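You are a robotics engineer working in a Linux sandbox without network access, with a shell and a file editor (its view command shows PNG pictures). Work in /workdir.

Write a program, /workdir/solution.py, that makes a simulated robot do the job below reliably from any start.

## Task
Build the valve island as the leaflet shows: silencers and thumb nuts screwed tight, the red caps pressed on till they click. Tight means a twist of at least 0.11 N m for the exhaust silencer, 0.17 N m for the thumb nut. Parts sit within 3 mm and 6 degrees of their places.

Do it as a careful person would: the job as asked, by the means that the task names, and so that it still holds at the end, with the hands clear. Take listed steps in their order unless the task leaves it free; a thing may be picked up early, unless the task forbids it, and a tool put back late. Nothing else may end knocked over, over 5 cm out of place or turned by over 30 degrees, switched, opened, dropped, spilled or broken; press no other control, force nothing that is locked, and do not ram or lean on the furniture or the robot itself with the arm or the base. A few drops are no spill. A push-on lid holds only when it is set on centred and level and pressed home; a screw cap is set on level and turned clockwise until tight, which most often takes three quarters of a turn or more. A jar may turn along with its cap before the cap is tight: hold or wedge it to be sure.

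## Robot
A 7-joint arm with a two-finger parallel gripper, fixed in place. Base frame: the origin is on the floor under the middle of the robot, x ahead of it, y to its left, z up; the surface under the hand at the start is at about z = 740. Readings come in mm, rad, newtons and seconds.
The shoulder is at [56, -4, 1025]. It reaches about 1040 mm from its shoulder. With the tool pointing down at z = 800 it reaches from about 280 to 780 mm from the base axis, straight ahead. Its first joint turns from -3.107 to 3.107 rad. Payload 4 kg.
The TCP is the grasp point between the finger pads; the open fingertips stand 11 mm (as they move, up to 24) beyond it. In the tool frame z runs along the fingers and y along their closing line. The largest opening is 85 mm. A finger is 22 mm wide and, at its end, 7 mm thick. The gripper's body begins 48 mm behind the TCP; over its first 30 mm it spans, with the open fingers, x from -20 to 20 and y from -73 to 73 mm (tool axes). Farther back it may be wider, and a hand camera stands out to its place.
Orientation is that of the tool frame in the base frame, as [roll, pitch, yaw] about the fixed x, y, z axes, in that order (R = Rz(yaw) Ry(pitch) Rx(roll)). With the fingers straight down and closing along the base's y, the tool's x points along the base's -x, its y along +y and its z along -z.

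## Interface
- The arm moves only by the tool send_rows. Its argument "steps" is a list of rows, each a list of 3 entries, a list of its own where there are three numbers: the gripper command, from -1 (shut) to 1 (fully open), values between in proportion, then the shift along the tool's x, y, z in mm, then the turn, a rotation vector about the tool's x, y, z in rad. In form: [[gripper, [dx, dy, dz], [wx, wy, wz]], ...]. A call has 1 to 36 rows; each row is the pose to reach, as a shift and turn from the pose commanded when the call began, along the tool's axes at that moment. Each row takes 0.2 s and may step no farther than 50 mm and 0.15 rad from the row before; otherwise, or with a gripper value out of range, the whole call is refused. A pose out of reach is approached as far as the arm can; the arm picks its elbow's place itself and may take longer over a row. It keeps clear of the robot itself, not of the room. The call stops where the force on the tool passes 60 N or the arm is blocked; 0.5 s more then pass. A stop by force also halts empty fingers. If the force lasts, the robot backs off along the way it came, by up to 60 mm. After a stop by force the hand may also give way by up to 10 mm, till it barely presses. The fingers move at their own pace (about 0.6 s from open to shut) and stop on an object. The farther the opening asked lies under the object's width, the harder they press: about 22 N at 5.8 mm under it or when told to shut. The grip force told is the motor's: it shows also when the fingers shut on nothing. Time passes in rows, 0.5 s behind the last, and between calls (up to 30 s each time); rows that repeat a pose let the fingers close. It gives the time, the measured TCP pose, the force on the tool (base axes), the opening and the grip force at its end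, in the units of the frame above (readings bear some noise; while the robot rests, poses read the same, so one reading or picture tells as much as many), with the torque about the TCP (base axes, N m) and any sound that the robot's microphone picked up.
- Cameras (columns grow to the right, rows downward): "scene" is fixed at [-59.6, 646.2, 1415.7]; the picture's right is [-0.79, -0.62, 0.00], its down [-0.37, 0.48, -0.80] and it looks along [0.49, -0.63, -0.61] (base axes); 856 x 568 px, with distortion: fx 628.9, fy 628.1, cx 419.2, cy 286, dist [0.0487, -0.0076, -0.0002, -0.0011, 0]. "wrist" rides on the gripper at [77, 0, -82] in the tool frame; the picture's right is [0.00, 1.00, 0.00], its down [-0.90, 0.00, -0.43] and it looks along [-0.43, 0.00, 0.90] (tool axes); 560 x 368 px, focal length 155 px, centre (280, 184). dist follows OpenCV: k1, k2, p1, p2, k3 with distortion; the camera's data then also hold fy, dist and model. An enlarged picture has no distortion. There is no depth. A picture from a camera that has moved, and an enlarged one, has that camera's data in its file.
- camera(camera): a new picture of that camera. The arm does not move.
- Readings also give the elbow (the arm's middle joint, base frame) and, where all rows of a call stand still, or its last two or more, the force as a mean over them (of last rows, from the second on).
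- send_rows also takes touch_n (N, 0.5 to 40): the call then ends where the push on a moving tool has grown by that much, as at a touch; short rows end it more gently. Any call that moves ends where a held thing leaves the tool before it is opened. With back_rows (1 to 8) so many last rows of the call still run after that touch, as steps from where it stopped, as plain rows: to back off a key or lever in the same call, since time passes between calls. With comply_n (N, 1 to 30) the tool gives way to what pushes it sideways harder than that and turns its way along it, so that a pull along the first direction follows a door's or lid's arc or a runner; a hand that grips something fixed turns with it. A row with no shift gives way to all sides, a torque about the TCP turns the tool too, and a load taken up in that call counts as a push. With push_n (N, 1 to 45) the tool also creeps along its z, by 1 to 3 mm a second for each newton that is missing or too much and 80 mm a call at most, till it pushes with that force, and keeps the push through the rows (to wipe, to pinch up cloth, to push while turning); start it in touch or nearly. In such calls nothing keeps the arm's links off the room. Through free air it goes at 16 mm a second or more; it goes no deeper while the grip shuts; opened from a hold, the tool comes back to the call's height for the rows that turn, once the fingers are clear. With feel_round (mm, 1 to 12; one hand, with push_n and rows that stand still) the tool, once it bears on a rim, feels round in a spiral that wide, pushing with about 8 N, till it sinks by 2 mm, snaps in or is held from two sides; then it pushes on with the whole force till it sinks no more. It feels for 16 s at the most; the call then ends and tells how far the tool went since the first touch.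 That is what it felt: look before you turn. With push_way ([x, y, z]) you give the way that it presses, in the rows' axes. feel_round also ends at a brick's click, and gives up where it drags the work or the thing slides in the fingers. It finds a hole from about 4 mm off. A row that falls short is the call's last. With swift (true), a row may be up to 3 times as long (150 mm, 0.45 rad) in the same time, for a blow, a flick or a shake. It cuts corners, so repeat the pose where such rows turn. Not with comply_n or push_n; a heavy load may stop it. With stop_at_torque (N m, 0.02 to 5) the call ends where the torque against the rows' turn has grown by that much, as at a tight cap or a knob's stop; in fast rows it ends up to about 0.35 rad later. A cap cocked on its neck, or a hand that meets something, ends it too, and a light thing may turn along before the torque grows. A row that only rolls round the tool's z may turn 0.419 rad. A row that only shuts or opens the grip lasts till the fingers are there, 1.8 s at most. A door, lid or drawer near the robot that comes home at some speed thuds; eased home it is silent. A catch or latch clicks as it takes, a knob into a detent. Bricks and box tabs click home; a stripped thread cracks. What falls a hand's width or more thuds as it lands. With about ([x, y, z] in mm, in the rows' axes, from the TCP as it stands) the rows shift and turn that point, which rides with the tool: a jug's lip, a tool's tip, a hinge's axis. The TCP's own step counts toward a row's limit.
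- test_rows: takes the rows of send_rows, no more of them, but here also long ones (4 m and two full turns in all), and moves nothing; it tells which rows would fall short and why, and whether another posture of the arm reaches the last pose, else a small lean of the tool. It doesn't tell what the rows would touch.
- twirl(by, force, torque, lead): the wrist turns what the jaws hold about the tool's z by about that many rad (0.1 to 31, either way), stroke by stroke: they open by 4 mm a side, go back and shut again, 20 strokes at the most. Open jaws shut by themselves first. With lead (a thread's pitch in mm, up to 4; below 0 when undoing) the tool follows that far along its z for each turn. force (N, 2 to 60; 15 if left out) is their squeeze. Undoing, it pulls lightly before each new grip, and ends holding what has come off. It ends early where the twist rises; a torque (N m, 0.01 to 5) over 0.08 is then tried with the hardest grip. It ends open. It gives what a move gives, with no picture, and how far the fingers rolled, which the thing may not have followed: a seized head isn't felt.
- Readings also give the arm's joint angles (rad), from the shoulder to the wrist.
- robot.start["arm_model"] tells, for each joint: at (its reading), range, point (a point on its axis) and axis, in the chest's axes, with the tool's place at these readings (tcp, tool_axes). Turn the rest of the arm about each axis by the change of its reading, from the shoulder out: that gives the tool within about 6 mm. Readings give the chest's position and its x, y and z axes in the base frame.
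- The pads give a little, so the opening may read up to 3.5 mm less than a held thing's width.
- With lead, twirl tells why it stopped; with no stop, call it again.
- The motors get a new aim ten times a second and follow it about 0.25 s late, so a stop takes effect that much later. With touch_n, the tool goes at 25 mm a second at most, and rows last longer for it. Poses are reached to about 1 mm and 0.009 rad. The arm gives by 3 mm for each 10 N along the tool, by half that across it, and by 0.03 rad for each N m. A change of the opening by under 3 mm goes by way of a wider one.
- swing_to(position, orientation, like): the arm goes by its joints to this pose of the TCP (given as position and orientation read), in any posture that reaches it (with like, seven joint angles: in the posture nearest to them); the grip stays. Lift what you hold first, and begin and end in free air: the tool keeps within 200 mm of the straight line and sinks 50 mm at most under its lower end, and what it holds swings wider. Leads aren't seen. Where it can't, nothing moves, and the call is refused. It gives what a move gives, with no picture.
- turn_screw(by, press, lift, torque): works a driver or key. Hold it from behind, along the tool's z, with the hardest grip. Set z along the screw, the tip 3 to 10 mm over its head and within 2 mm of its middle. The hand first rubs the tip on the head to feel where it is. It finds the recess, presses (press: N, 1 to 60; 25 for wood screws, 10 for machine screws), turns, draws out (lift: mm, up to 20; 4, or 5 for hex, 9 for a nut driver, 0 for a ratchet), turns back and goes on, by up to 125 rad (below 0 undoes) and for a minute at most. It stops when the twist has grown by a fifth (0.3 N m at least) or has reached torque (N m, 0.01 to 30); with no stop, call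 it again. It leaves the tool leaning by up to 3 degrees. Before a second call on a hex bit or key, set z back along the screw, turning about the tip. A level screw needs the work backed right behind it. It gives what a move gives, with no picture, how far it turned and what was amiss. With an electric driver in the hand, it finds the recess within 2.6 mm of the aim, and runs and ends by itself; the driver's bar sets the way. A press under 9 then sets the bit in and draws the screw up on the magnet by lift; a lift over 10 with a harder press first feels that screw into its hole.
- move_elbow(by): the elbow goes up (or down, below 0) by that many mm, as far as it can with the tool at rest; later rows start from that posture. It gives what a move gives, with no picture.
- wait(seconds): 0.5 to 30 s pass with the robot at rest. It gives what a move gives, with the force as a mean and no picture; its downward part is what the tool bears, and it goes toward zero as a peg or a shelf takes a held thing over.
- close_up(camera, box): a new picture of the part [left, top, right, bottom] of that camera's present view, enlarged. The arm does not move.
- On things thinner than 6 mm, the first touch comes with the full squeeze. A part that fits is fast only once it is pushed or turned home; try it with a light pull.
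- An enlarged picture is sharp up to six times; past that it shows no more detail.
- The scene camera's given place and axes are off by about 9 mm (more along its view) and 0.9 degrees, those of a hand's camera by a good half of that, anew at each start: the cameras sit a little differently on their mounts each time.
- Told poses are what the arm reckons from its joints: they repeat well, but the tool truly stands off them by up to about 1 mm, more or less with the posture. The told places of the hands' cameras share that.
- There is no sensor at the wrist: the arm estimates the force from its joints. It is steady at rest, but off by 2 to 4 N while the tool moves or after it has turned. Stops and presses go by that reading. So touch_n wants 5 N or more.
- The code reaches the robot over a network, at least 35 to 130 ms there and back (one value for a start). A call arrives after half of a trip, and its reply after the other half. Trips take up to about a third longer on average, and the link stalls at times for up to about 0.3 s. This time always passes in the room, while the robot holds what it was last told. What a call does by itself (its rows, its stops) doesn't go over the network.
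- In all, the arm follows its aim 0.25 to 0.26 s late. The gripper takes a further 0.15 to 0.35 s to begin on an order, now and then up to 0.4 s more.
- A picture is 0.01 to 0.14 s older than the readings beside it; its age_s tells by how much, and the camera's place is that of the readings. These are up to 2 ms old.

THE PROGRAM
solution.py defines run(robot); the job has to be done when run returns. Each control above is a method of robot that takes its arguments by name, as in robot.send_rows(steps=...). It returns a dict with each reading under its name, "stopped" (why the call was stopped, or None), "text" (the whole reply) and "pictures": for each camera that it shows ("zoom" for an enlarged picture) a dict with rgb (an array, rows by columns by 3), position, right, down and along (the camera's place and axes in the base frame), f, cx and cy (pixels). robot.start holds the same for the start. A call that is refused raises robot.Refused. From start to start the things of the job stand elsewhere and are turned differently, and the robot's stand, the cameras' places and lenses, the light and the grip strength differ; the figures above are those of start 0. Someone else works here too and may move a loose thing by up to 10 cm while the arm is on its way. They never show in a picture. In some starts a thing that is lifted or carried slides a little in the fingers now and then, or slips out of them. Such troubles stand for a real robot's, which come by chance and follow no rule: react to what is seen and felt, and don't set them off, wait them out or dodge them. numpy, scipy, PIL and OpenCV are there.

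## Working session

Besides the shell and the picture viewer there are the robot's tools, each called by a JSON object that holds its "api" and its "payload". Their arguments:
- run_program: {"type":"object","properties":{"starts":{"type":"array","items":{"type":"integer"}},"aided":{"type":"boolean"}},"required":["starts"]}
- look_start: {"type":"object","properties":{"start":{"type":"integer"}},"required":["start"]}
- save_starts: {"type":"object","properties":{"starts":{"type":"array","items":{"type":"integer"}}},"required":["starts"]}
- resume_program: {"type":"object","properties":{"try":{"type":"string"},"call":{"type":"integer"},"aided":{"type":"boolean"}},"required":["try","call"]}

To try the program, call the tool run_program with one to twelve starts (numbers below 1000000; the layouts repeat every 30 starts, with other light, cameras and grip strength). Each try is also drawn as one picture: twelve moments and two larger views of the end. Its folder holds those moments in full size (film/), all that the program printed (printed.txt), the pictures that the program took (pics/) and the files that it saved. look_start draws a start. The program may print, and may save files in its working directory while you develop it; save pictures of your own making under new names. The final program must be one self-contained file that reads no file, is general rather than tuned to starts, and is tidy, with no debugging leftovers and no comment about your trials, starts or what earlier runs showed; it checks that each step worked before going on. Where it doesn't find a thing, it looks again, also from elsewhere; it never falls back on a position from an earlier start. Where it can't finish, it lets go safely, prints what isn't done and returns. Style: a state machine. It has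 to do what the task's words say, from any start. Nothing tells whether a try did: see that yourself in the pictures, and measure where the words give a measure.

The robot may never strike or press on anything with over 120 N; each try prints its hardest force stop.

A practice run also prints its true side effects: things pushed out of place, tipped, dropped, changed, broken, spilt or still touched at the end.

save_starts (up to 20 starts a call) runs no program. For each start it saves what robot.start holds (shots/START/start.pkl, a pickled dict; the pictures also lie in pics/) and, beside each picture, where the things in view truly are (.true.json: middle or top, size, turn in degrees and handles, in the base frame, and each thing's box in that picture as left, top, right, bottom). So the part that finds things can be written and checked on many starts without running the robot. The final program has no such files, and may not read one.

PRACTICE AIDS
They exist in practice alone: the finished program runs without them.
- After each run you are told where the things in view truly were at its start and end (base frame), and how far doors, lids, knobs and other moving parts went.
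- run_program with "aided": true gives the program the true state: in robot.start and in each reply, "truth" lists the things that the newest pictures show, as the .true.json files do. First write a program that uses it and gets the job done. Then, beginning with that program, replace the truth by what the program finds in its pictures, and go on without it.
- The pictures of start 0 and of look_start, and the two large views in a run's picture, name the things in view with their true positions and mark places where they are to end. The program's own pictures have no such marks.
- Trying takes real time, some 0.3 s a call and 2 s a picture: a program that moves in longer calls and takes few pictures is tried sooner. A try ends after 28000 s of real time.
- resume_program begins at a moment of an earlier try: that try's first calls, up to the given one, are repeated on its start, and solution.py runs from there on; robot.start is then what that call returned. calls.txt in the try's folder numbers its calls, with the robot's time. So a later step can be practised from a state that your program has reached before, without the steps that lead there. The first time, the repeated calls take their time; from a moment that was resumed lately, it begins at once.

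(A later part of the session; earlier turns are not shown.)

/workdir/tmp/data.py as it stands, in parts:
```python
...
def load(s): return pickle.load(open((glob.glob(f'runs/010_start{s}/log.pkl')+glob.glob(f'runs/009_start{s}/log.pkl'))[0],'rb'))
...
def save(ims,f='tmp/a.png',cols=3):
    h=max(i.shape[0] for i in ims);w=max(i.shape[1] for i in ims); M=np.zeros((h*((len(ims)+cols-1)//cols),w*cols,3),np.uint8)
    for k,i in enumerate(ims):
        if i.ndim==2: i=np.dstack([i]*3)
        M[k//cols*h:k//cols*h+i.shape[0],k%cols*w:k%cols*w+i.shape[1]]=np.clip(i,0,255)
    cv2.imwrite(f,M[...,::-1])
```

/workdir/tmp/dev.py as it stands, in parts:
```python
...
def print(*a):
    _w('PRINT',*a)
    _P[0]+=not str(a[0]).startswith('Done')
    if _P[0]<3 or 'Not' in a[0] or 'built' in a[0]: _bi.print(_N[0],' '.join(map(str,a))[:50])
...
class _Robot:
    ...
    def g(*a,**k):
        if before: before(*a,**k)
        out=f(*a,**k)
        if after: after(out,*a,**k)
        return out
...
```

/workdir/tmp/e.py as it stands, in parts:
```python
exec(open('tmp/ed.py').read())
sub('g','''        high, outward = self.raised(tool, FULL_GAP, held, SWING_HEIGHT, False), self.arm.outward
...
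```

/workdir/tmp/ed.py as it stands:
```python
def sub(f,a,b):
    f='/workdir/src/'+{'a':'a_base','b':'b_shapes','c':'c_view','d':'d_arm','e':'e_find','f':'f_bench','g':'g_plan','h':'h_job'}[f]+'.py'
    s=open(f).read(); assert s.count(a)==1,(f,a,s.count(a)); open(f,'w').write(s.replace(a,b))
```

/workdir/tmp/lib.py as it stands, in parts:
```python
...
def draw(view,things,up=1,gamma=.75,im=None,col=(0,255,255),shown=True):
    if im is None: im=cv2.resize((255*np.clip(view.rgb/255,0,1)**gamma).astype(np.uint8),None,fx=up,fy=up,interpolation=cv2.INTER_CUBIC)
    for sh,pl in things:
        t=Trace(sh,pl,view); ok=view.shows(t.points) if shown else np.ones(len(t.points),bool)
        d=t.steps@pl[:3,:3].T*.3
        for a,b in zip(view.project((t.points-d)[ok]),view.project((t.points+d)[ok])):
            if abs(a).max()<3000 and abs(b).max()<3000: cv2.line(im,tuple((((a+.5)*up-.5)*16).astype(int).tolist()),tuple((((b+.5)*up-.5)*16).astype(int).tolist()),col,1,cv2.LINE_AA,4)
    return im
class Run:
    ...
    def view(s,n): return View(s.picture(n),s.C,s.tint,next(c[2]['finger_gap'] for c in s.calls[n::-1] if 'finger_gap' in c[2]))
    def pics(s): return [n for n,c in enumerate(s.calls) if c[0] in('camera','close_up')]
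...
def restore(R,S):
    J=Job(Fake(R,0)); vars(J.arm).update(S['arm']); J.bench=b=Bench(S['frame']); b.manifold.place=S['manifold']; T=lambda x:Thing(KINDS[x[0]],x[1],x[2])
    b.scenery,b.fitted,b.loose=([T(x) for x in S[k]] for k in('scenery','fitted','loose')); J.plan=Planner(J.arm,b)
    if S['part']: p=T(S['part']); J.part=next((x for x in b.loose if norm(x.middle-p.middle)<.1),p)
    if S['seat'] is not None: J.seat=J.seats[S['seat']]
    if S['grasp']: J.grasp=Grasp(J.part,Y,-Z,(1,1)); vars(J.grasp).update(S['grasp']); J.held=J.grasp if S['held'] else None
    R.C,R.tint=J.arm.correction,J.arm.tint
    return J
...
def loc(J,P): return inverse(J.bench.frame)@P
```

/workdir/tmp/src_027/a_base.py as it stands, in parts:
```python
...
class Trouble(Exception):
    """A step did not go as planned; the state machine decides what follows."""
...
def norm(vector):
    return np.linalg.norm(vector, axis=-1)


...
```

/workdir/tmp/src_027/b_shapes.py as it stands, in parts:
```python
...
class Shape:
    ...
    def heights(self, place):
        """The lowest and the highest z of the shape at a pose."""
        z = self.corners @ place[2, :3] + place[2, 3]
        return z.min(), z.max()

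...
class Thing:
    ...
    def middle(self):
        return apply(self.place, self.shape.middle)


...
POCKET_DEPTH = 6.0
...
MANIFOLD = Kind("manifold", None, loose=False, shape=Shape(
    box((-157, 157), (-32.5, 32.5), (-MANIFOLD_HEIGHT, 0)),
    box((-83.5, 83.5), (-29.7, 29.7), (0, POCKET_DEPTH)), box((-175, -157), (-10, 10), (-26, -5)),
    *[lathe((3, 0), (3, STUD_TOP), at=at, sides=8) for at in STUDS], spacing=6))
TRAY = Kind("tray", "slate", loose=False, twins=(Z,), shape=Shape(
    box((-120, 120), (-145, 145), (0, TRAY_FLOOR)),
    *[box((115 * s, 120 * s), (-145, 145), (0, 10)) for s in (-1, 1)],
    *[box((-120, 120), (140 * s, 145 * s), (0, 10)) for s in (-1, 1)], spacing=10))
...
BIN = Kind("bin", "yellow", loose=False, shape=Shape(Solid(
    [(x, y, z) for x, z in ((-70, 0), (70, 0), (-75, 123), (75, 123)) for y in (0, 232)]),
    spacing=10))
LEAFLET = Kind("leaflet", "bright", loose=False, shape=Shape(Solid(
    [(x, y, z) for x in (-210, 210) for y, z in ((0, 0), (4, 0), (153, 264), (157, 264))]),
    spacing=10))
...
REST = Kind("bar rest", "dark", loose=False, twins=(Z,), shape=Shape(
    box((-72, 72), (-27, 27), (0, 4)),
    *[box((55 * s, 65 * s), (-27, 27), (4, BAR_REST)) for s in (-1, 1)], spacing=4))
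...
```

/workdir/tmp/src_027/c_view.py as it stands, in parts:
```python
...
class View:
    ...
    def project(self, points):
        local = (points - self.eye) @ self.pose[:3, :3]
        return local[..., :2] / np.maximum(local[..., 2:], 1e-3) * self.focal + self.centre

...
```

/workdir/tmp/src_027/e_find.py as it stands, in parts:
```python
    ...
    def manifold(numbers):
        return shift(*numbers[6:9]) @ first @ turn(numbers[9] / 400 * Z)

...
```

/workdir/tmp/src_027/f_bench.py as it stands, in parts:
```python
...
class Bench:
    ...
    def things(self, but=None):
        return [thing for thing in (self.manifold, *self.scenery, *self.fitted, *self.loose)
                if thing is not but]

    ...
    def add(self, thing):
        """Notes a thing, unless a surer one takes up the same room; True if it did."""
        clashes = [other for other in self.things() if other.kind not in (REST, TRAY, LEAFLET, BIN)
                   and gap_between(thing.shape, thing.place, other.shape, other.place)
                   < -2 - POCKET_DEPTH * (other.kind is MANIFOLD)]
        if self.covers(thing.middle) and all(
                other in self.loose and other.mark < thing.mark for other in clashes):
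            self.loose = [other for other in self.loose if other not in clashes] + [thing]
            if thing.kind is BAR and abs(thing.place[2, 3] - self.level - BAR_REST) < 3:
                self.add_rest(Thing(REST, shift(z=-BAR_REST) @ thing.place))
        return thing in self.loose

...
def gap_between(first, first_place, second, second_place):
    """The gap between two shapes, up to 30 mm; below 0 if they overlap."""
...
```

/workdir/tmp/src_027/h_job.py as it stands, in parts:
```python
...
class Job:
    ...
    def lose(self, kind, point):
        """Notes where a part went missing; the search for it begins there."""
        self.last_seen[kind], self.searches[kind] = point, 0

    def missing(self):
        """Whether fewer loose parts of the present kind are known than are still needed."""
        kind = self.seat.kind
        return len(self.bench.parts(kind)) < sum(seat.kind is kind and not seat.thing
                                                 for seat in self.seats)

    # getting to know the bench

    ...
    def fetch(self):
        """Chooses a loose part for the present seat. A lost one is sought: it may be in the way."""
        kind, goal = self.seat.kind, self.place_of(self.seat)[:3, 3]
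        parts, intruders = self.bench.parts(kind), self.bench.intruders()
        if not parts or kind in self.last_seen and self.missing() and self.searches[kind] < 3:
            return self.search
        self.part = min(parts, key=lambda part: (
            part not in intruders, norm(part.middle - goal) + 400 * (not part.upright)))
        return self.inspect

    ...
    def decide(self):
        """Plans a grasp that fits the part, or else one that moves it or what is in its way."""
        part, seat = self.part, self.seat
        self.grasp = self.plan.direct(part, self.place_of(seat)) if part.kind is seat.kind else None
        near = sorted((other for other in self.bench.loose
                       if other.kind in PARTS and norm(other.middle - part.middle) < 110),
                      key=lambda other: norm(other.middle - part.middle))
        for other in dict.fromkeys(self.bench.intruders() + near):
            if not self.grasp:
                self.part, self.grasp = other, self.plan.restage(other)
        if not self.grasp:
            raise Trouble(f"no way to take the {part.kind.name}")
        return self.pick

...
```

View /workdir/runs/027_start135/film.png

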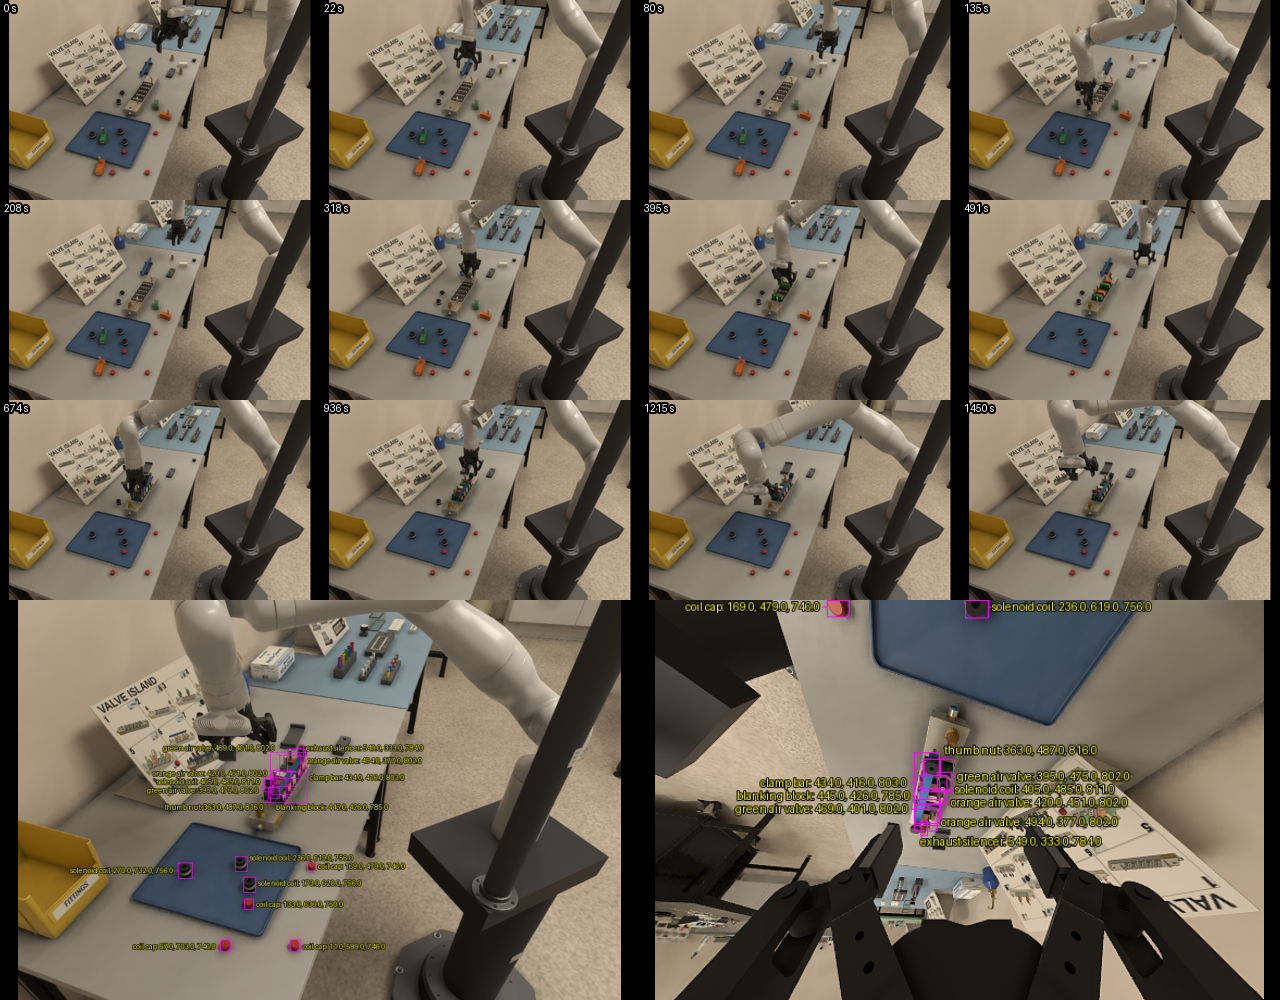

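```bash
cd /workdir; cat > tmp/t8.py <<'E'
exec(open('tmp/lib.py').read())
nm='027_start135'; R=Run(nm); SS=pickle.load(open(R.dir+'/snaps.pkl','rb')); first=None
for k in sorted(SS):
    J=restore(R,SS[k]); g=[t for t in J.bench.loose if norm(loc(J,t.place)[:2,3]-(-165,14))<15]
    if g and first is None: first=k; print(k,[(t.kind.name,t.mark,loc(J,t.place)[:3,3].round(1), gap_between(t.shape,t.place,MANIFOLD.shape,J.bench.manifold.place)) for t in g]); G=g[0]
P=[n for n in R.pics() if n<=first][-3:]+[397]
ims=[]
for n in P:
    v=R.view(n); im=draw(v,[(G.shape,G.place)],up=2,shown=False); c=(v.project(G.middle[None])[0]*2).astype(int); print(n,c,im.shape)
    im=cv2.copyMakeBorder(im,400,400,400,400,0); c=np.clip(c,-200,1200)+400; ims.append(cv2.resize(im[c[1]-150:c[1]+150,c[0]-150:c[0]+150],None,fx=1.5,fy=1.5))
save(ims,cols=4)
E
python3 tmp/t8.py; cat src/e_find.py | sed -n 1,150p
```

```text
376 [('coil', np.float64(0.6454187243393237), array([-165.1,   14.5,  -31. ]), np.float64(-7.053597495572713))]
372 [178 -26] (736, 1120, 3)
374 [161  75] (736, 1120, 3)
376 [482  96] (736, 1120, 3)
397 [558 368] (736, 1120, 3)
# ---------------------------------------------------------------- finding things

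GOOD_MARK, SURE_MARK = 0.62, 0.82


def least_mark(kind):
    """The mark that a part needs where it is expected. In shade the block looks like the bench."""
    return 0.33 if kind is BLOCK else 0.5


def pocket_pattern(yaw, step):
    """The manifold's dark pocket frames and rings in plan, and the area that they lie in."""
    cells = grid(*[np.arange(-100, 100.1, 0.5)] * 2) @ rot(yaw * Z)[:2, :2]
    x, y = cells[..., 0], abs(cells[..., 1])
    across = abs((x + 17.5) % 35 - 17.5)
    frames = (across < 14) & (y < 30) & ~((across < 10.5) & (y < 26.5))
    rings = (np.hypot(across, (y + 7) % 14 - 7) < 4.4) & (y < 21)
    every = slice(None, None, int(2 * step))
    pattern = blur(((frames | rings) & (abs(x) < 87.5)).astype(np.float32), 1.4 * step)
    area = ((abs(x) < 92) & (y < 34)).astype(np.float32)[every, every]
    pattern = (pattern[every, every] - pattern[every, every][area > 0].mean()) * area
    return pattern / np.sqrt(np.sum(pattern ** 2)), area


def spot_manifold(view, near, reach, yaws, step):
    """The best (mark, pose) of the pocket pattern about a point, up to a half turn."""
    span = np.arange(-reach - 100, reach + 100, step)
    cells = grid(span, span) + near[:2]
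    rgb, shown = view.plan(cells, near[2] + 2)
    grey = np.log(rgb[..., 1] + 10)
    grey = (blur(grey, 15 / step) - grey) * shown
    found = []
    for yaw in yaws:
        pattern, area = pocket_pattern(yaw, step)
        energy = np.maximum(cv2.matchTemplate(grey ** 2, area, cv2.TM_CCORR), 0)
        marks = cv2.matchTemplate(grey, pattern, cv2.TM_CCORR) / np.sqrt(energy + 12 / step ** 2)
        _, mark, _, (column, row) = cv2.minMaxLoc(marks)
        found.append((mark, shift(*cells[row, column] + 100, near[2]) @ turn(yaw * Z)))
    return ranked(found)[0]


def trace_rings(view, guess):
    """The manifold's rings as found in a close view, or None if not all of them are there."""
    yaws = heading(guess[:, 0]) + np.radians(np.arange(-6, 6.1, 1.5))
    for rise in (0, -8, 8, -16, 16):
        _, found = spot_manifold(view, guess[:3, 3] + rise * Z, 60, yaws, 1.0)
        for slip in (0, -35, 35, -70, 70):
            place = refine(RINGS, found @ shift(slip), [view], (3, 3, 8, 0.02, 0.02, 0.02),
                           reaches=(4, 3, 2, 1, 0.6))
            trace = Trace(RINGS, place, view).match(0.6)
            hits, rows = trace.found * (abs(trace.offsets) < 1.1), np.round(trace.local[:, 0] / 35)
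            if all(hits[rows == row].mean() > 0.6 for row in np.unique(rows)):
                return trace
    return None


def calibrate(traces):
    """The hand camera's true pose on its mount, the manifold's pose, and the worst misfit.

    The arm's own pose is a little off in each view, so each view may give a little."""
    def small(numbers):
        return pose(numbers[:3], rot(numbers[3:6] / 400))

    def manifold(numbers):
        return shift(*numbers[6:9]) @ first @ turn(numbers[9] / 400 * Z)

    def misses(numbers):
        rows = [numbers[:6] / 5, numbers[10:] / 0.4]
        for trace, error in zip(traces, numbers[10:].reshape(-1, 6)):
            view = copy(trace.view)
            view.pose = view.told @ small(numbers) @ small(error)
            rows.append(trace.found * trace.misses(manifold(numbers), view) / 0.4)
        return np.concatenate(rows)

    first = pose(traces[0].place[:3, 3], rot(heading(traces[0].place[:, 0]) * Z))
    numbers = least_squares(misses, np.zeros(10 + 6 * len(traces))).x
    return small(numbers), manifold(numbers), abs(numbers[10:]).max()


def colour_cast(view):
    """The tint of what is grey in a view."""
    pixels = view.rgb.reshape(-1, 3) + 1
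    grey = pixels[np.ptp(pixels, axis=1) < 0.3 * pixels.max(axis=1)]
    return np.median(grey / grey.mean(axis=1, keepdims=True), axis=0)


def facing_front(place, views):
    """The manifold's pose or its half turn, whichever has the ports and studs where seen."""
    marks = Kind("ports and studs", None, loose=False, shape=Shape(
        *[spot(6, 0, at) for at in PORTS], *MANIFOLD.shape.solids[-2:]))
    return max((place, place @ turn(np.pi * Z)),
               key=lambda guess: sum(np.prod(judge(marks, guess, view)) for view in views))


BLOB_SIZES = {"red": 5, "bronze": 7, "dark": 7, "green": 11, "orange": 11, "bright": 11, "blue": 9,
              "grey": 16}


def blobs(view, middle, reach, sizes, step=2.0):
    """The (colour, point) of each blob of about its colour's size on a level plane."""
    span = np.arange(-reach, reach, step)
    cells = grid(span, span) + middle[:2]
    rgb, shown = view.plan(cells, middle[2])
    if not shown.any():
        return []
    value = np.where(shown, rgb.max(axis=2), np.median(rgb.max(axis=2)[shown]))
    ground = cv2.medianBlur(np.clip(value, 1, 255).astype(np.uint8), 45)
    found = []
    for colour, size in sizes.items():
        layer = (colour_map(rgb, colour, ground) * shown).astype(np.float32)
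        layer = cv2.morphologyEx(layer, cv2.MORPH_OPEN, np.ones((4, 4)))
        response = blur(layer, size / step) - blur(layer, 3 * size / step)
        peaks = (response > 0.16) & (response == cv2.dilate(response, np.ones((11, 11))))
        found += [(response[row, column] + (colour == "blue") - (colour == "grey"), colour,
                   np.r_[cells[row, column], middle[2]]) for row, column in np.argwhere(peaks)]
    return [blob[1:] for blob in sorted(found, key=lambda blob: -blob[0])]


def marked(kind, place, views):
    """The mark over several views; it is less for a thing that none of them shows well."""
    places = [place] if len(views) == 1 else [
        refine(kind.shape, place, [view], (0.4, 0.4, 0.4, 0, 0, 0), reaches=(1.5, 0.8))
        for view in views]
    marks, shares = np.array([judge(kind, *pair) for pair in zip(places, views)]).T
    enough = 0.6 if kind.loose else 0.3
    return marks @ shares / max(shares.sum(), 1e-6) * min(shares.max() / enough, 1)


def settle(kind, place, views, reaches=(3, 2, 1.3, 0.8)):
    """Fits a thing that lies on a level surface."""
    size = max(kind.shape.radius / 60, 1)
    spin = 0 if kind.round and abs(place[2, 2]) > 0.99 else 0.2
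    place = refine(kind.shape, place, views, (3 * size, 3 * size, 0, 0, 0, spin),
                   reaches=size * np.array(reaches))
    return Thing(kind, place, marked(kind, place, views))


def identify(views, point, kinds, floors):
    """The thing that best explains a blob of the first view, or None."""
    found = []
    for kind in kinds:
        patch = Patch(views[0], point, kind.shape.radius, max(0.8 * kind.shape.radius, 14))
        tops = []
        for rest, floor in product(kind.rests, floors):
            height = apply(rest, kind.shape.middle)[2]
            if height < 60:
                x, y, _ = views[0].on_level(point, floor + height)
                tops += ranked(patch.search(kind, [shift(x, y, floor) @ turn(yaw * Z) @ rest
                                                   for yaw in kind.yaws(rest)]))[:2]
        tops = ranked(tops)
```

View /workdir/tmp/a.png

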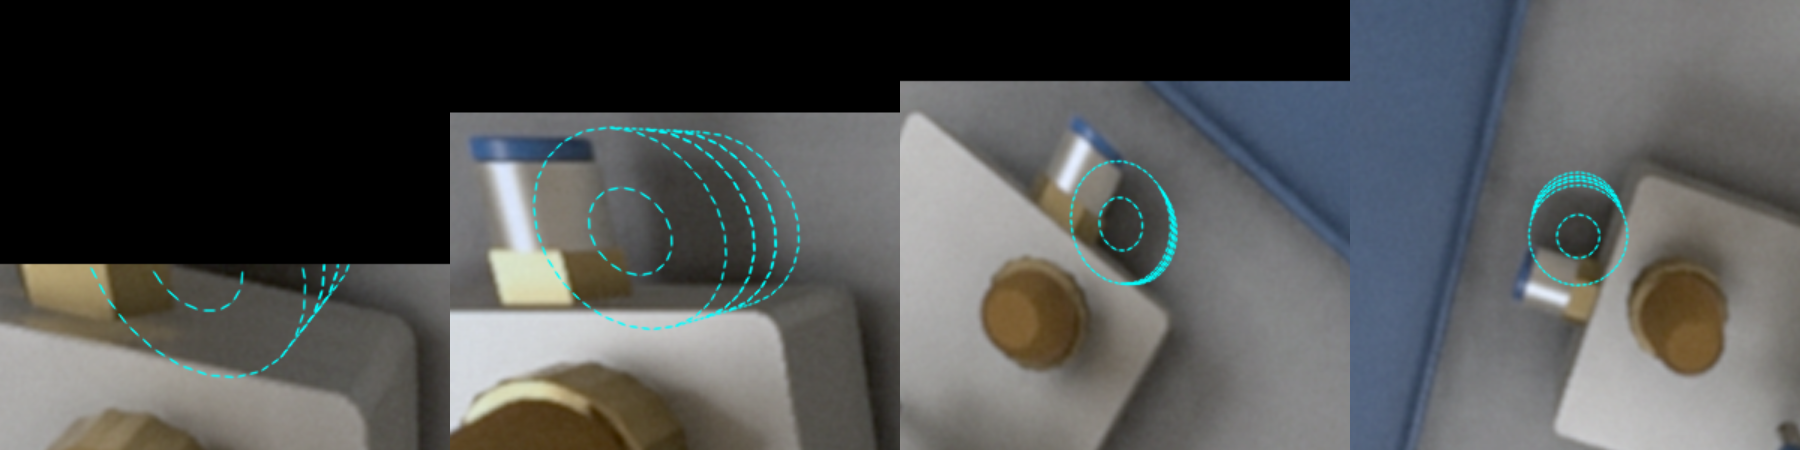

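```bash
cd /workdir; python3 - <<'E'
exec(open('tmp/ed.py').read())
sub('f','''        clashes = [other for other in self.things() if other.kind not in (REST, TRAY, LEAFLET, BIN)
                   and gap_between(thing.shape, thing.place, other.shape, other.place)
                   < -2 - POCKET_DEPTH * (other.kind is MANIFOLD)]
''','''        on_top = thing.shape.heights(thing.place)[0] > self.frame[2, 3] - 3
        clashes = [other for other in self.things() if other.kind not in (REST, TRAY, LEAFLET, BIN)
                   and gap_between(thing.shape, thing.place, other.shape, other.place)
                   < -2 - (POCKET_DEPTH if on_top else 1) * (other.kind is MANIFOLD)]
''')
sub('h','''    def missing(self):
        """Whether fewer loose parts of the present kind are known than are still needed."""
        kind = self.seat.kind
        return len(self.bench.parts(kind)) < sum(seat.kind is kind and not seat.thing
                                                 for seat in self.seats)

''','')
sub('h','''        parts, intruders = self.bench.parts(kind), self.bench.intruders()
        if not parts or kind in self.last_seen and self.missing() and self.searches[kind] < 3:
            return self.search
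''','''        needed = sum(seat.kind is kind and not seat.thing for seat in self.seats)
        parts = sorted(self.bench.parts(kind), key=lambda part: -part.mark)[:needed]
        if not parts or kind in self.last_seen and len(parts) < needed and self.searches[kind] < 3:
            return self.search
        intruders = self.bench.intruders()
''')
sub('h','''        if not self.grasp:
            raise Trouble(f"no way to take the {part.kind.name}")
''','''        if not self.grasp:
            self.bench.loose.remove(part)
            self.lose(part.kind, part.middle)
            raise Trouble(f"no way to take the {part.kind.name}")
''')
E
grep -n "missing" src/*.py tmp/dev.py; cat src/e_find.py | sed -n 150,290p
```

```text
src/h_job.py:72:        self.last_seen = {}  # where a part of a kind went missing
src/h_job.py:188:        """Notes where a part went missing; the search for it begins there."""
        tops = ranked(tops)
        found += [settle(kind, place, views) for mark, place in tops[:6]
                  if mark > max(0.75 * tops[0][0], 0.45)]
    return max(found, key=lambda thing: thing.mark + 0.05 * thing.upright, default=None)


def clumps(views, colour, middle):
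    """The points above a spot at which all the views show a colour that no screen accounts for."""
    span, heights = range(-130, 131, 4), range(6, 110, 4)
    points = middle + np.array(list(product(span, span, heights))).reshape(len(span), -1, 3)
    votes = 1.0
    for view in views:
        layer = colour_map(view.rgb, colour, np.median(view.rgb.max(axis=2)) + 1).astype(np.float32)
        for shape, place in view.screens:
            for solid in shape.solids:
                corners = np.clip(view.project(apply(place, solid.corners)), -1e4, 1e4)
                cv2.fillConvexPoly(layer, cv2.convexHull(np.int32(corners)), 0)
        layer = blur(layer, 0.7 * BLOB_SIZES[colour] * view.scale(middle))
        votes = votes * (0.1 + sample(layer, view.project(points)))
    votes, points = votes.ravel(), points.reshape(-1, 3)
    for _ in range(3):
        if votes.max() > 0.3 ** len(views):
            point = points[votes.argmax()]
            votes[norm((points - point) * (1, 1, 0.4)) < 25] = 0
            yield point


def crossing(views, points):
    """The point nearest to the rays of the views through their points."""
    rays = [unit(point - view.eye) for view, point in zip(views, points)]
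    across = [np.eye(3) - np.outer(ray, ray) for ray in rays]
    return np.linalg.solve(sum(across), sum(a @ view.eye for a, view in zip(across, views)))


def identify_askew(views, point, kind):
    """Things of a kind near a point, turned in any way, as the views show them; the best first."""
    def matched(places):
        for fits in zip(*(patch.search(kind, places) for patch in patches)):
            middle = crossing(views, [apply(place, shape.middle) for _, place in fits])
            yield (sum(mark for mark, _ in fits),
                   pose(middle, fits[0][1][:3, :3]) @ pose(-shape.middle))

    def turned(place, centre, vectors):
        return [place @ pose(centre) @ turn(vector) @ pose(-centre) for vector in vectors]

    def fitted(places):
        places = [refine(shape, place, views, (3, 3, 5, 0.2, 0.2, 0.2),
                         reaches=(3 * size, 2 * size, 2, 1.3, 0.8)) for place in places]
        return [(marked(kind, place, views), place) for place in places]

    shape, size, chance = kind.shape, max(kind.shape.radius / 40, 1), np.random.default_rng(0)
    patches = [Patch(view, point, shape.radius, 0.7 * shape.radius + 4) for view in views]
    vectors = [*Rotation.random(300 if kind.round else 2000, random_state=0).as_rotvec(),
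               *(rotvec(turn(yaw * Z) @ rest) for rest in kind.rests for yaw in kind.yaws(rest))]
    places = turned(pose(point - shape.middle), shape.middle, vectors)
    found = ranked(matched([place for _, place in ranked(patches[0].search(kind, places))[:200]]))
    for spread in (0.15, 0.08, 0.04) if kind is BAR else ():
        places = [other for _, place in found[:10] for other in turned(
            place, shape.middle, chance.normal(0, spread, (20, 3)) * (4, 1, 1))]
        found = ranked(found + list(matched(places)))
    found = ranked(fitted([place for _, place in found[:12]]))
    vectors = np.pi * np.array([X / 4, X / 2, -X / 4, X, Y, Z])
    found += fitted(turned(found[0][1], shape.solids[0].corners.mean(axis=0), vectors))
    return [Thing(kind, place, mark) for mark, place in ranked(found)]


def find_large(kind, views, points, yaws, floor):
    """A large thing near one of the points, or None. Its picture changes as it is shifted."""
    found, reaches = [], (4, 2.5, 1.5, 0.8, 0.5)
    for view, point in product(views, points):
        place = shift(*point[:2], floor) @ turn(np.median(yaws) * Z)
        for slide in (130, 50):
            middle = apply(place, kind.shape.middle)
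            if not view.shows(apply(place, kind.shape.points)).mean() > 0.3:
                break
            turned = [pose((*middle[:2], floor), rot(yaw * Z)) @ shift(*-kind.shape.middle[:2])
                      for yaw in yaws]
            _, place = ranked(Patch(view, middle, kind.shape.radius, slide).search(kind, turned))[0]
        else:
            found.append(settle(kind, place, views, reaches))
    if not found:
        return None
    place = max(found, key=lambda thing: thing.mark).place
    best = max((settle(kind, place @ shift(x, y), views, reaches)
                for x, y in product((0, -15, 15), repeat=2)), key=lambda thing: thing.mark)
    return best if best.mark > 0.33 else None


def find_island(manifold, fitted, views):
    """The pose of the manifold with the parts on it, which may have been pushed, or None."""
    place, back = manifold.place, inverse(manifold.place)
    island = Kind("island", None, loose=False, shape=Shape(
        *manifold.shape.solids, *[Solid(apply(back @ thing.place, solid.corners))
                                  for thing in fitted for solid in thing.shape.solids], spacing=5))
    yaws = heading(place[:, 0]) + np.arange(-0.5, 0.5, 0.025)
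    starts = [spot_manifold(view, place[:3, 3], 120, yaws, 2.0)[1] for view in views] + [
        place @ shift(y=y) @ turn(yaw * Z) for y, yaw in product((0, -5, 5), (0, -0.025, 0.025))]
    best = max((settle(island, start, views, (3, 2, 1.3, 0.8, 0.4, 0.25)) for start in starts),
               key=lambda seen: seen.mark)
    return best.place if best.mark > 0.5 else None


def fit_in_hand(shape, place, view):
    """Fits a held part that is very nearly at a pose."""
    return refine(shape, place, [view], (0.6, 0.3, 0.6, 0, 0.01, 0), view.tool[:3, :3],
                  (1.0, 0.7, 0.6))


def find_in_hand(kind, expected, view):
    """The pose of a held part, which may have slid or turned between the pads, or None."""
    axes = view.tool[:3, :3]
    place = fit_in_hand(kind.shape, expected, view)
    mark = judge(kind, place, view)[0]
    if mark > 0.75:
        return place
    frame = pose(apply(expected, kind.shape.middle), axes)
    tries = [nudge(expected, frame, np.array([x, 0, z, 0, angle, 0]))
             for x, z, angle in product((-5, 0, 5), (-4, 0, 4, 8), (-0.4, -0.2, 0, 0.2, 0.4))]
    fits = [refine(kind.shape, guess, [view], (3, 0.3, 3, 0, 0.15, 0), axes) for guess in tries]
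    other = fit_in_hand(kind.shape, max(fits, key=lambda fit: judge(kind, fit, view)[0]), view)
    if judge(kind, other, view)[0] > max(mark + 0.08, least_mark(kind) + 0.12):
        return other
    return place if mark > least_mark(kind) else None


def find_seated(thing, views):
    """A part on its seat as the views show it; it may stand higher or lower than thought."""
    spin = 0 if thing.kind.round else 0.02
    fits = [refine(thing.shape, shift(z=rise) @ thing.place, views, (0.4, 0.4, 3, 0.02, 0.02, spin))
            for rise in (0, -3, 3, 7)]
    return max((Thing(thing.kind, fit, marked(thing.kind, fit, views)) for fit in fits),
               key=lambda seen: seen.mark)
```

```bash
cd /workdir; cat src/c_view.py; cat tmp/dev.py
```

```text
# ---------------------------------------------------------------- pictures

CAMERA_MOUNT = pose((76.9, 0, -80.85), rot(-0.4453 * Y) @ rot(np.pi / 2 * Z))
WRIST_PICTURE = np.array([560, 368])
WRIST_FOCAL = 155.1
FULL_GAP = 85.0

# hue, half its range (degrees) and least saturation
HUES = {"red": (357, 15, 0.33), "orange": (20, 8, 0.38), "bronze": (39, 11, 0.33),
        "yellow": (48, 9, 0.45), "green": (135, 32, 0.25), "blue": (212, 14, 0.5),
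        "slate": (218, 12, 0.24)}


def sample(image, pixels):
    """Bilinear values of an image at an array of pixels (n x m x 2)."""
    pixels = np.clip(pixels, -1e4, 1e4).astype(np.float32)
    return cv2.remap(image, pixels[..., 0], pixels[..., 1], cv2.INTER_LINEAR,
                     borderMode=cv2.BORDER_REPLICATE)


def blur(image, sigma):
    return cv2.GaussianBlur(image, (0, 0), sigma)


def grid(xs, ys):
    return np.dstack(np.meshgrid(xs, ys)).astype(float)


def colour_map(rgb, colour, ground):
    """How far each pixel has a colour, from 0 to 1; ground is the bench's brightness."""
    hue, saturation, value = cv2.split(cv2.cvtColor(rgb, cv2.COLOR_RGB2HSV))
    if colour == "dark":
        return ramp(value / ground, 0.8, 0.6) * ramp(saturation, 0.45, 0.3)
    if colour == "grey":
        return ramp(value / ground, 0.88, 0.78) * ramp(saturation, 0.3, 0.2)
    if colour == "bright":
        return ramp(value / ground, 1.06, 1.18) * ramp(saturation, 0.25, 0.17)
    middle, width, least = HUES[colour]
    return (ramp(abs((hue - middle + 180) % 360 - 180), width + 2, width - 2)
            * ramp(saturation, least - 0.08, least + 0.08))


class View:
    """A picture with the pose of its camera. Screens are things that may hide a part of it."""

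    def __init__(self, picture, correction=np.eye(4), tint=np.ones(3), gap=None):
        self.rgb = (np.asarray(picture["rgb"]) / tint).astype(np.float32)
        axes = np.array([picture["right"], picture["down"], picture["along"]], float).T
        self.told = pose(picture["position"], Rotation.from_matrix(axes).as_matrix())
        self.tool = self.told @ inverse(CAMERA_MOUNT)
        self.focal = picture["f"]
        self.centre = np.array([picture["cx"], picture["cy"]]) - 0.5
        self.screens = [] if gap is None else [(hand_shape(round(gap), False), self.tool)]
        self.pose = self.told @ correction

    @property
    def eye(self):
        return self.pose[:3, 3]

    def behind(self, things):
        """The same view with more things that screen it."""
        view = copy(self)
        view.screens = self.screens + [(thing.shape, thing.place) for thing in things]
        return view

    def project(self, points):
        local = (points - self.eye) @ self.pose[:3, :3]
        return local[..., :2] / np.maximum(local[..., 2:], 1e-3) * self.focal + self.centre

    def rays(self, pixels):
        return (pixels - self.centre) / self.focal @ self.pose[:3, :2].T + self.pose[:3, 2]

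    def on_level(self, point, z):
        """Where the ray through a point meets the level plane at height z."""
        return self.eye + (point - self.eye) * (z - self.eye[2]) / (point[2] - self.eye[2])

    def scale(self, point):
        """Pixels per mm at a point."""
        return self.focal / max((point - self.eye) @ self.pose[:3, 2], 1.0)

    def shows(self, points):
        """Which points are inside the picture and not screened."""
        pixels = self.project(points)
        shown = np.all((pixels >= 1) & (pixels <= np.array(self.rgb.shape[1::-1]) - 2), axis=-1)
        for shape, place in self.screens:
            back = inverse(place)
            shown[shown] = shape.cast(apply(back, self.eye), apply(back, points[shown]),
                                      grow=0.8)[1] > 1
        return shown

    def resample(self, points):
        """The picture at a regular array of points, and which of them it shows."""
        pixels = self.project(points)
        coarse = points[::3, ::3]
        shown = self.shows(coarse.reshape(-1, 3)).reshape(coarse.shape[:2])
        shown = shown.repeat(3, 0).repeat(3, 1)[:points.shape[0], :points.shape[1]]
        steps = norm(np.diff(pixels, axis=1))[shown[:, 1:]]
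        smooth = blur(self.rgb, max(0.4 * np.median(steps), 0.3)) if len(steps) else self.rgb
        return sample(smooth, pixels), shown

    def plan(self, cells, z):
        """The picture as it falls on the cells of a level plane."""
        return self.resample(np.dstack([cells, np.full(cells.shape[:2], z)]))

    def facing(self, point, step, half):
        """The view turned to a point, with pixels of step mm there, and which are valid."""
        view, way = copy(self), point - self.eye
        view.pose = pose(self.eye, rot(bend(self.pose[:3, 2], unit(way))) @ self.pose[:3, :3])
        view.focal, view.centre = norm(way) / step, np.full(2, float(half))
        cells = grid(np.arange(2 * half + 1), np.arange(2 * half + 1))
        view.rgb, valid = self.resample(self.eye + norm(way) * view.rays(cells))
        return view, valid


class Trace:
    """The edges of a shape as a view should show them."""

    def __init__(self, shape, place, view):
        self.shape, self.place, self.view = shape, place, view
        self.eye = apply(inverse(place), view.eye)
        index, self.rim = shape.outline(self.eye)
        self.local, self.steps = shape.points[index], shape.steps[index]
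        self.points = apply(place, self.local)
        self.pixels = view.project(self.points)
        along = view.project(self.points + self.steps @ place[:3, :3].T) - self.pixels
        self.normals = unit(along)[:, ::-1] * (1, -1)
        self.weights = norm(along) * np.where(self.rim, 1.0, 0.5) * shape.shares[index]

    def probes(self, depth, colour):
        """Points on both sides of the silhouettes, whether they have the colour, and weights.

        Of a bright thing only the top is brighter than the bench, so its sides do not count."""
        rim = self.local[self.rim]
        across = depth * unit(np.cross(rim - self.eye, self.steps[self.rim]))
        points = np.vstack([rim + across, rim - across])
        solid, reach = self.shape.cast(self.eye, points)
        coloured = np.isfinite(reach) & ~self.shape.plain[solid]
        weights = np.tile(self.weights[self.rim], 2)
        if colour == "bright":
            hits = apply(self.place, self.eye + np.minimum(reach, 9)[:, None] * (points - self.eye))
            weights[coloured & (hits[:, 2] < self.shape.heights(self.place)[1] - 1)] *= 0.01
        return apply(self.place, points), coloured, weights

    def match(self, reach):
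        """Looks across each edge, up to reach mm, for the edge in the picture."""
        scale = self.view.scale(apply(self.place, self.shape.middle))
        span = max(reach * scale, 1.3)
        step = max(span / 12, 0.35)
        offsets = step * np.arange(-int(span / step) - 3, int(span / step) + 4)
        line = self.pixels[:, None] + offsets[:, None] * self.normals[:, None]
        along = self.normals[:, None, ::-1] * (1, -1) * max(0.4 * scale, 1)
        profile = sum(sample(self.view.rgb, line + k * along) for k in (-1, 0, 1)) / 3
        profile = cv2.GaussianBlur(profile, (5, 1), 1.0)
        slope = norm(profile[:, 3:-1] - profile[:, 1:-3])
        contrast = norm(profile[:, 4:] - profile[:, :-4]) / (norm(profile[:, 2:-2]) + 40)
        peaks = (slope[:, 1:-1] >= slope[:, :-2]) & (slope[:, 1:-1] > slope[:, 2:])
        appeal = (peaks * np.sqrt(contrast[:, 1:-1])
                  * np.exp(-(offsets[3:-3] / span) ** 2))
        rows, best = np.arange(len(line)), appeal.argmax(axis=1) + 1
        left, top, right = (slope[rows, best + k] for k in (-1, 0, 1))
        self.offsets = offsets[best + 2] + step * (right - left) / (
            2 * np.maximum(2 * top - left - right, 1e-6))
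        self.shown = self.view.shows(self.points)
        self.found = (ramp(contrast[rows, best], 0.02, 0.08) * peaks[rows, best - 1]
                      * self.shown)
        self.targets = self.pixels + np.clip(self.offsets, -span, span)[:, None] * self.normals
        self.slack = max(0.25 * span, 0.4)
        return self

    def misses(self, place, view=None):
        """How far the edges of the shape at a pose miss the edges found, in pixels."""
        pixels = (view or self.view).project(apply(place, self.local))
        return np.sum((pixels - self.targets) * self.normals, axis=1)


def nudge(place, frame, change):
    """A pose shifted and turned by six numbers in the axes of a frame."""
    return frame @ pose(change[:3], rot(change[3:])) @ inverse(frame) @ place


def refine(shape, place, views, give, axes=np.eye(3), reaches=(2.5, 1.5, 0.8, 0.6)):
    """Fits a shape to the edges in the views. Give: how far it may shift and turn (axes)."""
    frame, give = pose(apply(place, shape.middle), axes), np.array(give, float)
    free = np.flatnonzero(give)
    change = np.zeros(6)
    for reach in reaches:
        traces = [Trace(shape, nudge(place, frame, change), view).match(reach) for view in views]
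        trust = np.concatenate([t.found * np.minimum(t.weights / 6, 1) for t in traces])
        slack = np.concatenate([np.full(len(t.local), t.slack) for t in traces])

        def misses(change):
            moved = nudge(place, frame, change)
            return np.concatenate([trace.misses(moved) for trace in traces]) / slack

        miss = misses(change)
        slopes = np.array([misses(change + 1e-3 * give * row) - miss
                           for row in np.eye(6)[free]]).T * 1e3
        step = np.zeros(len(free))
        for _ in range(4):
            weighed = slopes.T * trust / (1 + (miss + slopes @ step) ** 2)
            step = -np.linalg.solve(weighed @ slopes + np.eye(len(free)),
                                    weighed @ miss + change[free] / give[free])
        change[free] += step * give[free]
    return nudge(place, frame, change)


def judge(kind, place, view):
    """A mark from 0 to 1 for a thing being at a pose, and the share of it that is in sight."""
    coarse = max(kind.shape.radius / 120, 1)
    trace = Trace(kind.shape, place, view).match(0.9 * coarse)
    weights = trace.weights * trace.shown
    if weights.sum() < 0.15 * trace.weights.sum():
        return 0.0, 0.0
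    scale = view.scale(apply(place, kind.shape.middle))
    near = ramp(abs(trace.offsets) / max(0.7 * coarse * scale, 1), 1.2, 0.6)
    mark = np.average(trace.found * near, weights=weights)
    if kind.colour:
        points, coloured, share = trace.probes(1.8 * coarse, kind.colour)
        share = share * view.shows(points) + 1e-9
        rgb = sample(view.rgb, view.project(points)[None])
        colour = colour_map(rgb, kind.colour, np.median(rgb[0, ~coloured].max(axis=1)) + 1)[0]
        match = (np.average(colour[coloured], weights=share[coloured])
                 - np.average(colour[~coloured], weights=share[~coloured]))
        if kind.colour not in HUES:
            match = max(match, 0.5 * mark)  # glare can make a top look like the bench
        mark = 0.6 * mark + 0.4 * match
    return mark, weights.sum() / trace.weights.sum()


class Patch:
    """The edges and colours about a point of a view, for trying many poses on them."""

    def __init__(self, view, point, radius, slide):
        self.step = max(radius / 32, 1.0)
        self.slide = int(slide / self.step)
        self.half = int(1.25 * radius / self.step) + self.slide + 4
        self.view, self.valid = view.facing(point, self.step, self.half)
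        logs = np.log(blur(self.view.rgb, 0.5) + 15)
        gx, gy = np.gradient(logs, axis=1), np.gradient(logs, axis=0)
        total = np.sqrt(np.sum(gx ** 2 + gy ** 2, axis=2)) + 1e-6
        ridge = ramp(total, 0.03, 0.13) * (total / cv2.dilate(total, np.ones((3, 3)))) ** 2
        self.edges = [blur(ridge * (norm(gx * np.cos(a) + gy * np.sin(a)) / total) ** 6, 0.8)
                      for a in np.arange(8) * np.pi / 8]

    def search(self, kind, places):
        """Slides each pose over the patch to where it fits best. Gives their (mark, pose)."""
        ground = np.median(self.view.rgb.max(axis=2)[self.valid | ~self.valid.any()]) + 1
        colour = colour_map(self.view.rgb, kind.colour, ground) if kind.colour else 0 * self.valid
        layers = (np.array([*self.edges, colour]) * self.valid).astype(np.float32)
        size = 2 * self.slide + 1
        windows = sliding_window_view(layers, (size, size), axis=(1, 2))
        results = []
        for place in places:
            trace = Trace(kind.shape, place, self.view)
            points, coloured, share = trace.probes(1.8 * self.step, kind.colour)
            share = np.where(coloured, share / share[coloured].sum(),
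                             -share / share[~coloured].sum())
            directions = np.round(heading(trace.normals.T) * 8 / np.pi) % 8
            layer = np.r_[directions, np.full(len(share), 8)]
            pixels = np.vstack([trace.pixels, self.view.project(points)]) - self.slide
            columns, rows = np.clip(np.round(pixels), 0, windows.shape[1] - 1).astype(int).T
            weights = np.r_[1.5 * trace.weights / trace.weights.sum(), 0.7 * share]
            marks = np.tensordot(weights.astype(np.float32),
                                 windows[layer.astype(int), rows, columns], 1)
            best = np.array(np.unravel_index(marks.argmax(), marks.shape))[::-1] - self.slide
            middle = apply(place, kind.shape.middle)
            ray = self.view.rays(self.view.project(middle) + best)
            moved = self.view.on_level(self.view.eye + ray, middle[2])
            results.append((marks.max(), pose(moved - middle) @ place))
        return results


def ranked(results):
    """The (mark, pose) results, the best first."""
    return sorted(results, key=lambda result: -result[0])




# ---- dev wrapper
import pickle as _pk, time as _time, traceback as _tb, builtins as _bi
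_LOG=[]; _T=open('trace.txt','w',buffering=1); _N=[0]; _J=[None]; _P=[0]
def _w(*a): _bi.print(*a,file=_T)
def print(*a):
    _w('PRINT',*a)
    _P[0]+=not str(a[0]).startswith('Done')
    if _P[0]<3 or 'Not' in a[0] or 'built' in a[0]: _bi.print(_N[0],' '.join(map(str,a))[:50])
def _r(v,n=1): return np.round(np.asarray(v,float),n).tolist()
class _Robot:
    def __init__(s,r): s.r=r; s.start=r.start; s.Refused=r.Refused; _LOG.append(('start',{},s.strip(r.start)))
    def strip(s,rep):
        rep=dict(rep); rep['pictures']={k:{a:b for a,b in p.items() if a!='rgb'} for k,p in (rep.get('pictures') or {}).items()}; return rep
    def __getattr__(s,name):
        def call(**k):
            try: rep=getattr(s.r,name)(**k)
            except s.Refused as e:
                _LOG.append((name,k,str(e))); _w('   REFUSED',name,e); raise
            _N[0]+=1; _LOG.append((name,k,s.strip(rep)))
            o={a:(round(b,2) if isinstance(b,float) else b) for a,b in k.items() if a not in('steps','camera')}
            if name in('camera','close_up'): _w('   #%d'%_N[0],name,k.get('box','')); return rep
            J=_J[0]; p=np.array(rep['position'])
            if J and J.bench: p=apply(inverse(J.bench.frame),p+J.arm.bias)
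            _w('   #%d t%.0f'%(_N[0],rep['clock']),name[:5],len(k.get('steps',[])),o or '',_r(p),'gap',rep['finger_gap'],'F',_r(rep.get('mean force') or rep['contact_force']),'j3 %.2f j7 %.2f'%(rep['joint angles'][2],rep['joint angles'][6]),
               *['%s: %s'%(a,str(rep[a])[:70]) for a in('stopped','heard','fingers rolled','the tool went since the first touch') if rep.get(a)])
            return rep
        return call
_S={}
def snap(J):
    t=lambda x:(x.kind.name+str(x.kind.colour),x.place,x.mark); b=J.bench
    return dict(frame=b.frame,manifold=b.manifold.place,scenery=[t(x) for x in b.scenery],fitted=[t(x) for x in b.fitted],loose=[t(x) for x in b.loose],
      arm={k:v for k,v in vars(J.arm).items() if k not in('robot','reply')},part=J.part and t(J.part),seat=J.seat and J.seats.index(J.seat),
      grasp=J.grasp and {k:v for k,v in vars(J.grasp).items() if k!='part'},held=bool(J.held))
def _loc(P): return inverse(_J[0].bench.frame)@P
def _th(t): return '%s%s %.2f %s'%(t.kind.name,'' if t.upright else '(L)',t.mark,_r(_loc(t.place)[:3,3],0))
def _wrap(obj,name,before=None,after=None):
    f=getattr(obj,name) if obj else globals()[name]
    def g(*a,**k):
        if before: before(*a,**k)
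        out=f(*a,**k)
        if after: after(out,*a,**k)
        return out
    g.__name__=name
    setattr(obj,name,g) if obj else globals().__setitem__(name,g)
def _state(n):
    def b(J):
        if J.bench: _S[_N[0]]=_pk.loads(_pk.dumps(snap(J)))
        _w('%s [%s] cpu %.0f'%(n,J.seat.name if J.seat else '',_time.process_time()), _th(J.part) if J.part and n in('inspect','decide','pick') else '')
    return b
for _n in 'unfold locate calibrate survey search inspect decide pick grip set_down unload carry insert screw_on snap_on leave check run_down tighten press audit recover finish'.split():
    if hasattr(Job,_n): _wrap(Job,_n,_state(_n))
_wrap(Job,'survey',after=lambda o,J:_w('  BENCH',_r(J.bench.frame[:3,3]),'; '.join(_th(t) for t in J.bench.scenery+sorted(J.bench.loose,key=lambda t:t.kind.name))))
_wrap(None,'calibrate',after=lambda o,tr:_w('  CAL',len(tr),_r(o[0][:3,3]),_r(rotvec(o[0]),3),'misfit %.2f'%o[2]))
_wrap(Job,'decide',after=lambda o,J:_w('  GRASP final',J.grasp.final,'open %.0f'%J.grasp.opening,'tilt %.0f'%np.degrees(np.arccos(min(1,-J.grasp.tool[2,2]))),'goal',_r(_loc(J.grasp.goal)[:3,3],0),'up %.1f'%J.grasp.goal[2,2],'' if np.allclose(J.grasp.hold,J.grasp.take) else 'CANT'))
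_wrap(Job,'gauge',after=lambda o,J,v:_w('  GAUGE',J.held.part.kind.name,_r(o[0],2),'%.3f'%o[1],'mark %.2f'%judge(J.held.part.kind,v.tool@inverse(J.held.hold),v)[0]))
_wrap(Job,'sight_seat',after=lambda o,J,v:_w('  SEAT',J.seat.kind.name,_r((inverse(J.place_of(J.seat))@o[1])[:2,3],2),'%.2f'%o[0]))
_wrap(Job,'height',after=lambda o,J:_w('  HEIGHT',J.seat.kind.name,'%.1f'%o,'off',_r((_loc(J.in_hand().place)-_loc(J.held.goal))[:2,3],2)))
_wrap(None,'find_seated',after=lambda o,t,v:_w('  SEATED',t.kind.name,len(v),'%.2f'%o.mark,_r((inverse(_J[0].place_of(_J[0].seat))@o.place)[:3,3],2),'tilt %.1f'%np.degrees(np.arccos(min(1,o.place[2,2])))))
_wrap(Job,'grip',after=lambda o,J:_w('  SEEMING',J.part.kind.name,_r(J.held.hold[:3,:3].T@(apply(J.held.seeming,J.part.shape.middle)-J.part.shape.middle),2),'hold',_r(J.held.hold[:3,3],2)))
_wrap(None,'identify_askew',after=lambda o,v,p,k:_w('  ASKEW',_r(apply(inverse(_J[0].bench.frame),p),0),len(v),_th(o[0]),'up %.2f'%o[0].place[2,2]))
def run(robot):
    try:
        _J[0]=Job(_Robot(robot)); _J[0].run()
    except Exception:
        _w(_tb.format_exc()); _bi.print('CRASH',_tb.format_exc()[-120:])
    finally:
        _pk.dump(_LOG,open('log.pkl','wb')); _pk.dump(_S,open('snaps.pkl','wb'))
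_wrap(None,'find_island',after=lambda o,m,f,v:_w('  ISLAND',None if o is None else (_r((inverse(m.place)@o)[:2,3],2),'%.2f deg'%np.degrees(heading((inverse(m.place)@o)[:,0])))))
_wrap(Job,'done',lambda J:_w('PRINT Done:',J.agenda[0][0].__name__,J.agenda[0][1].name))
```

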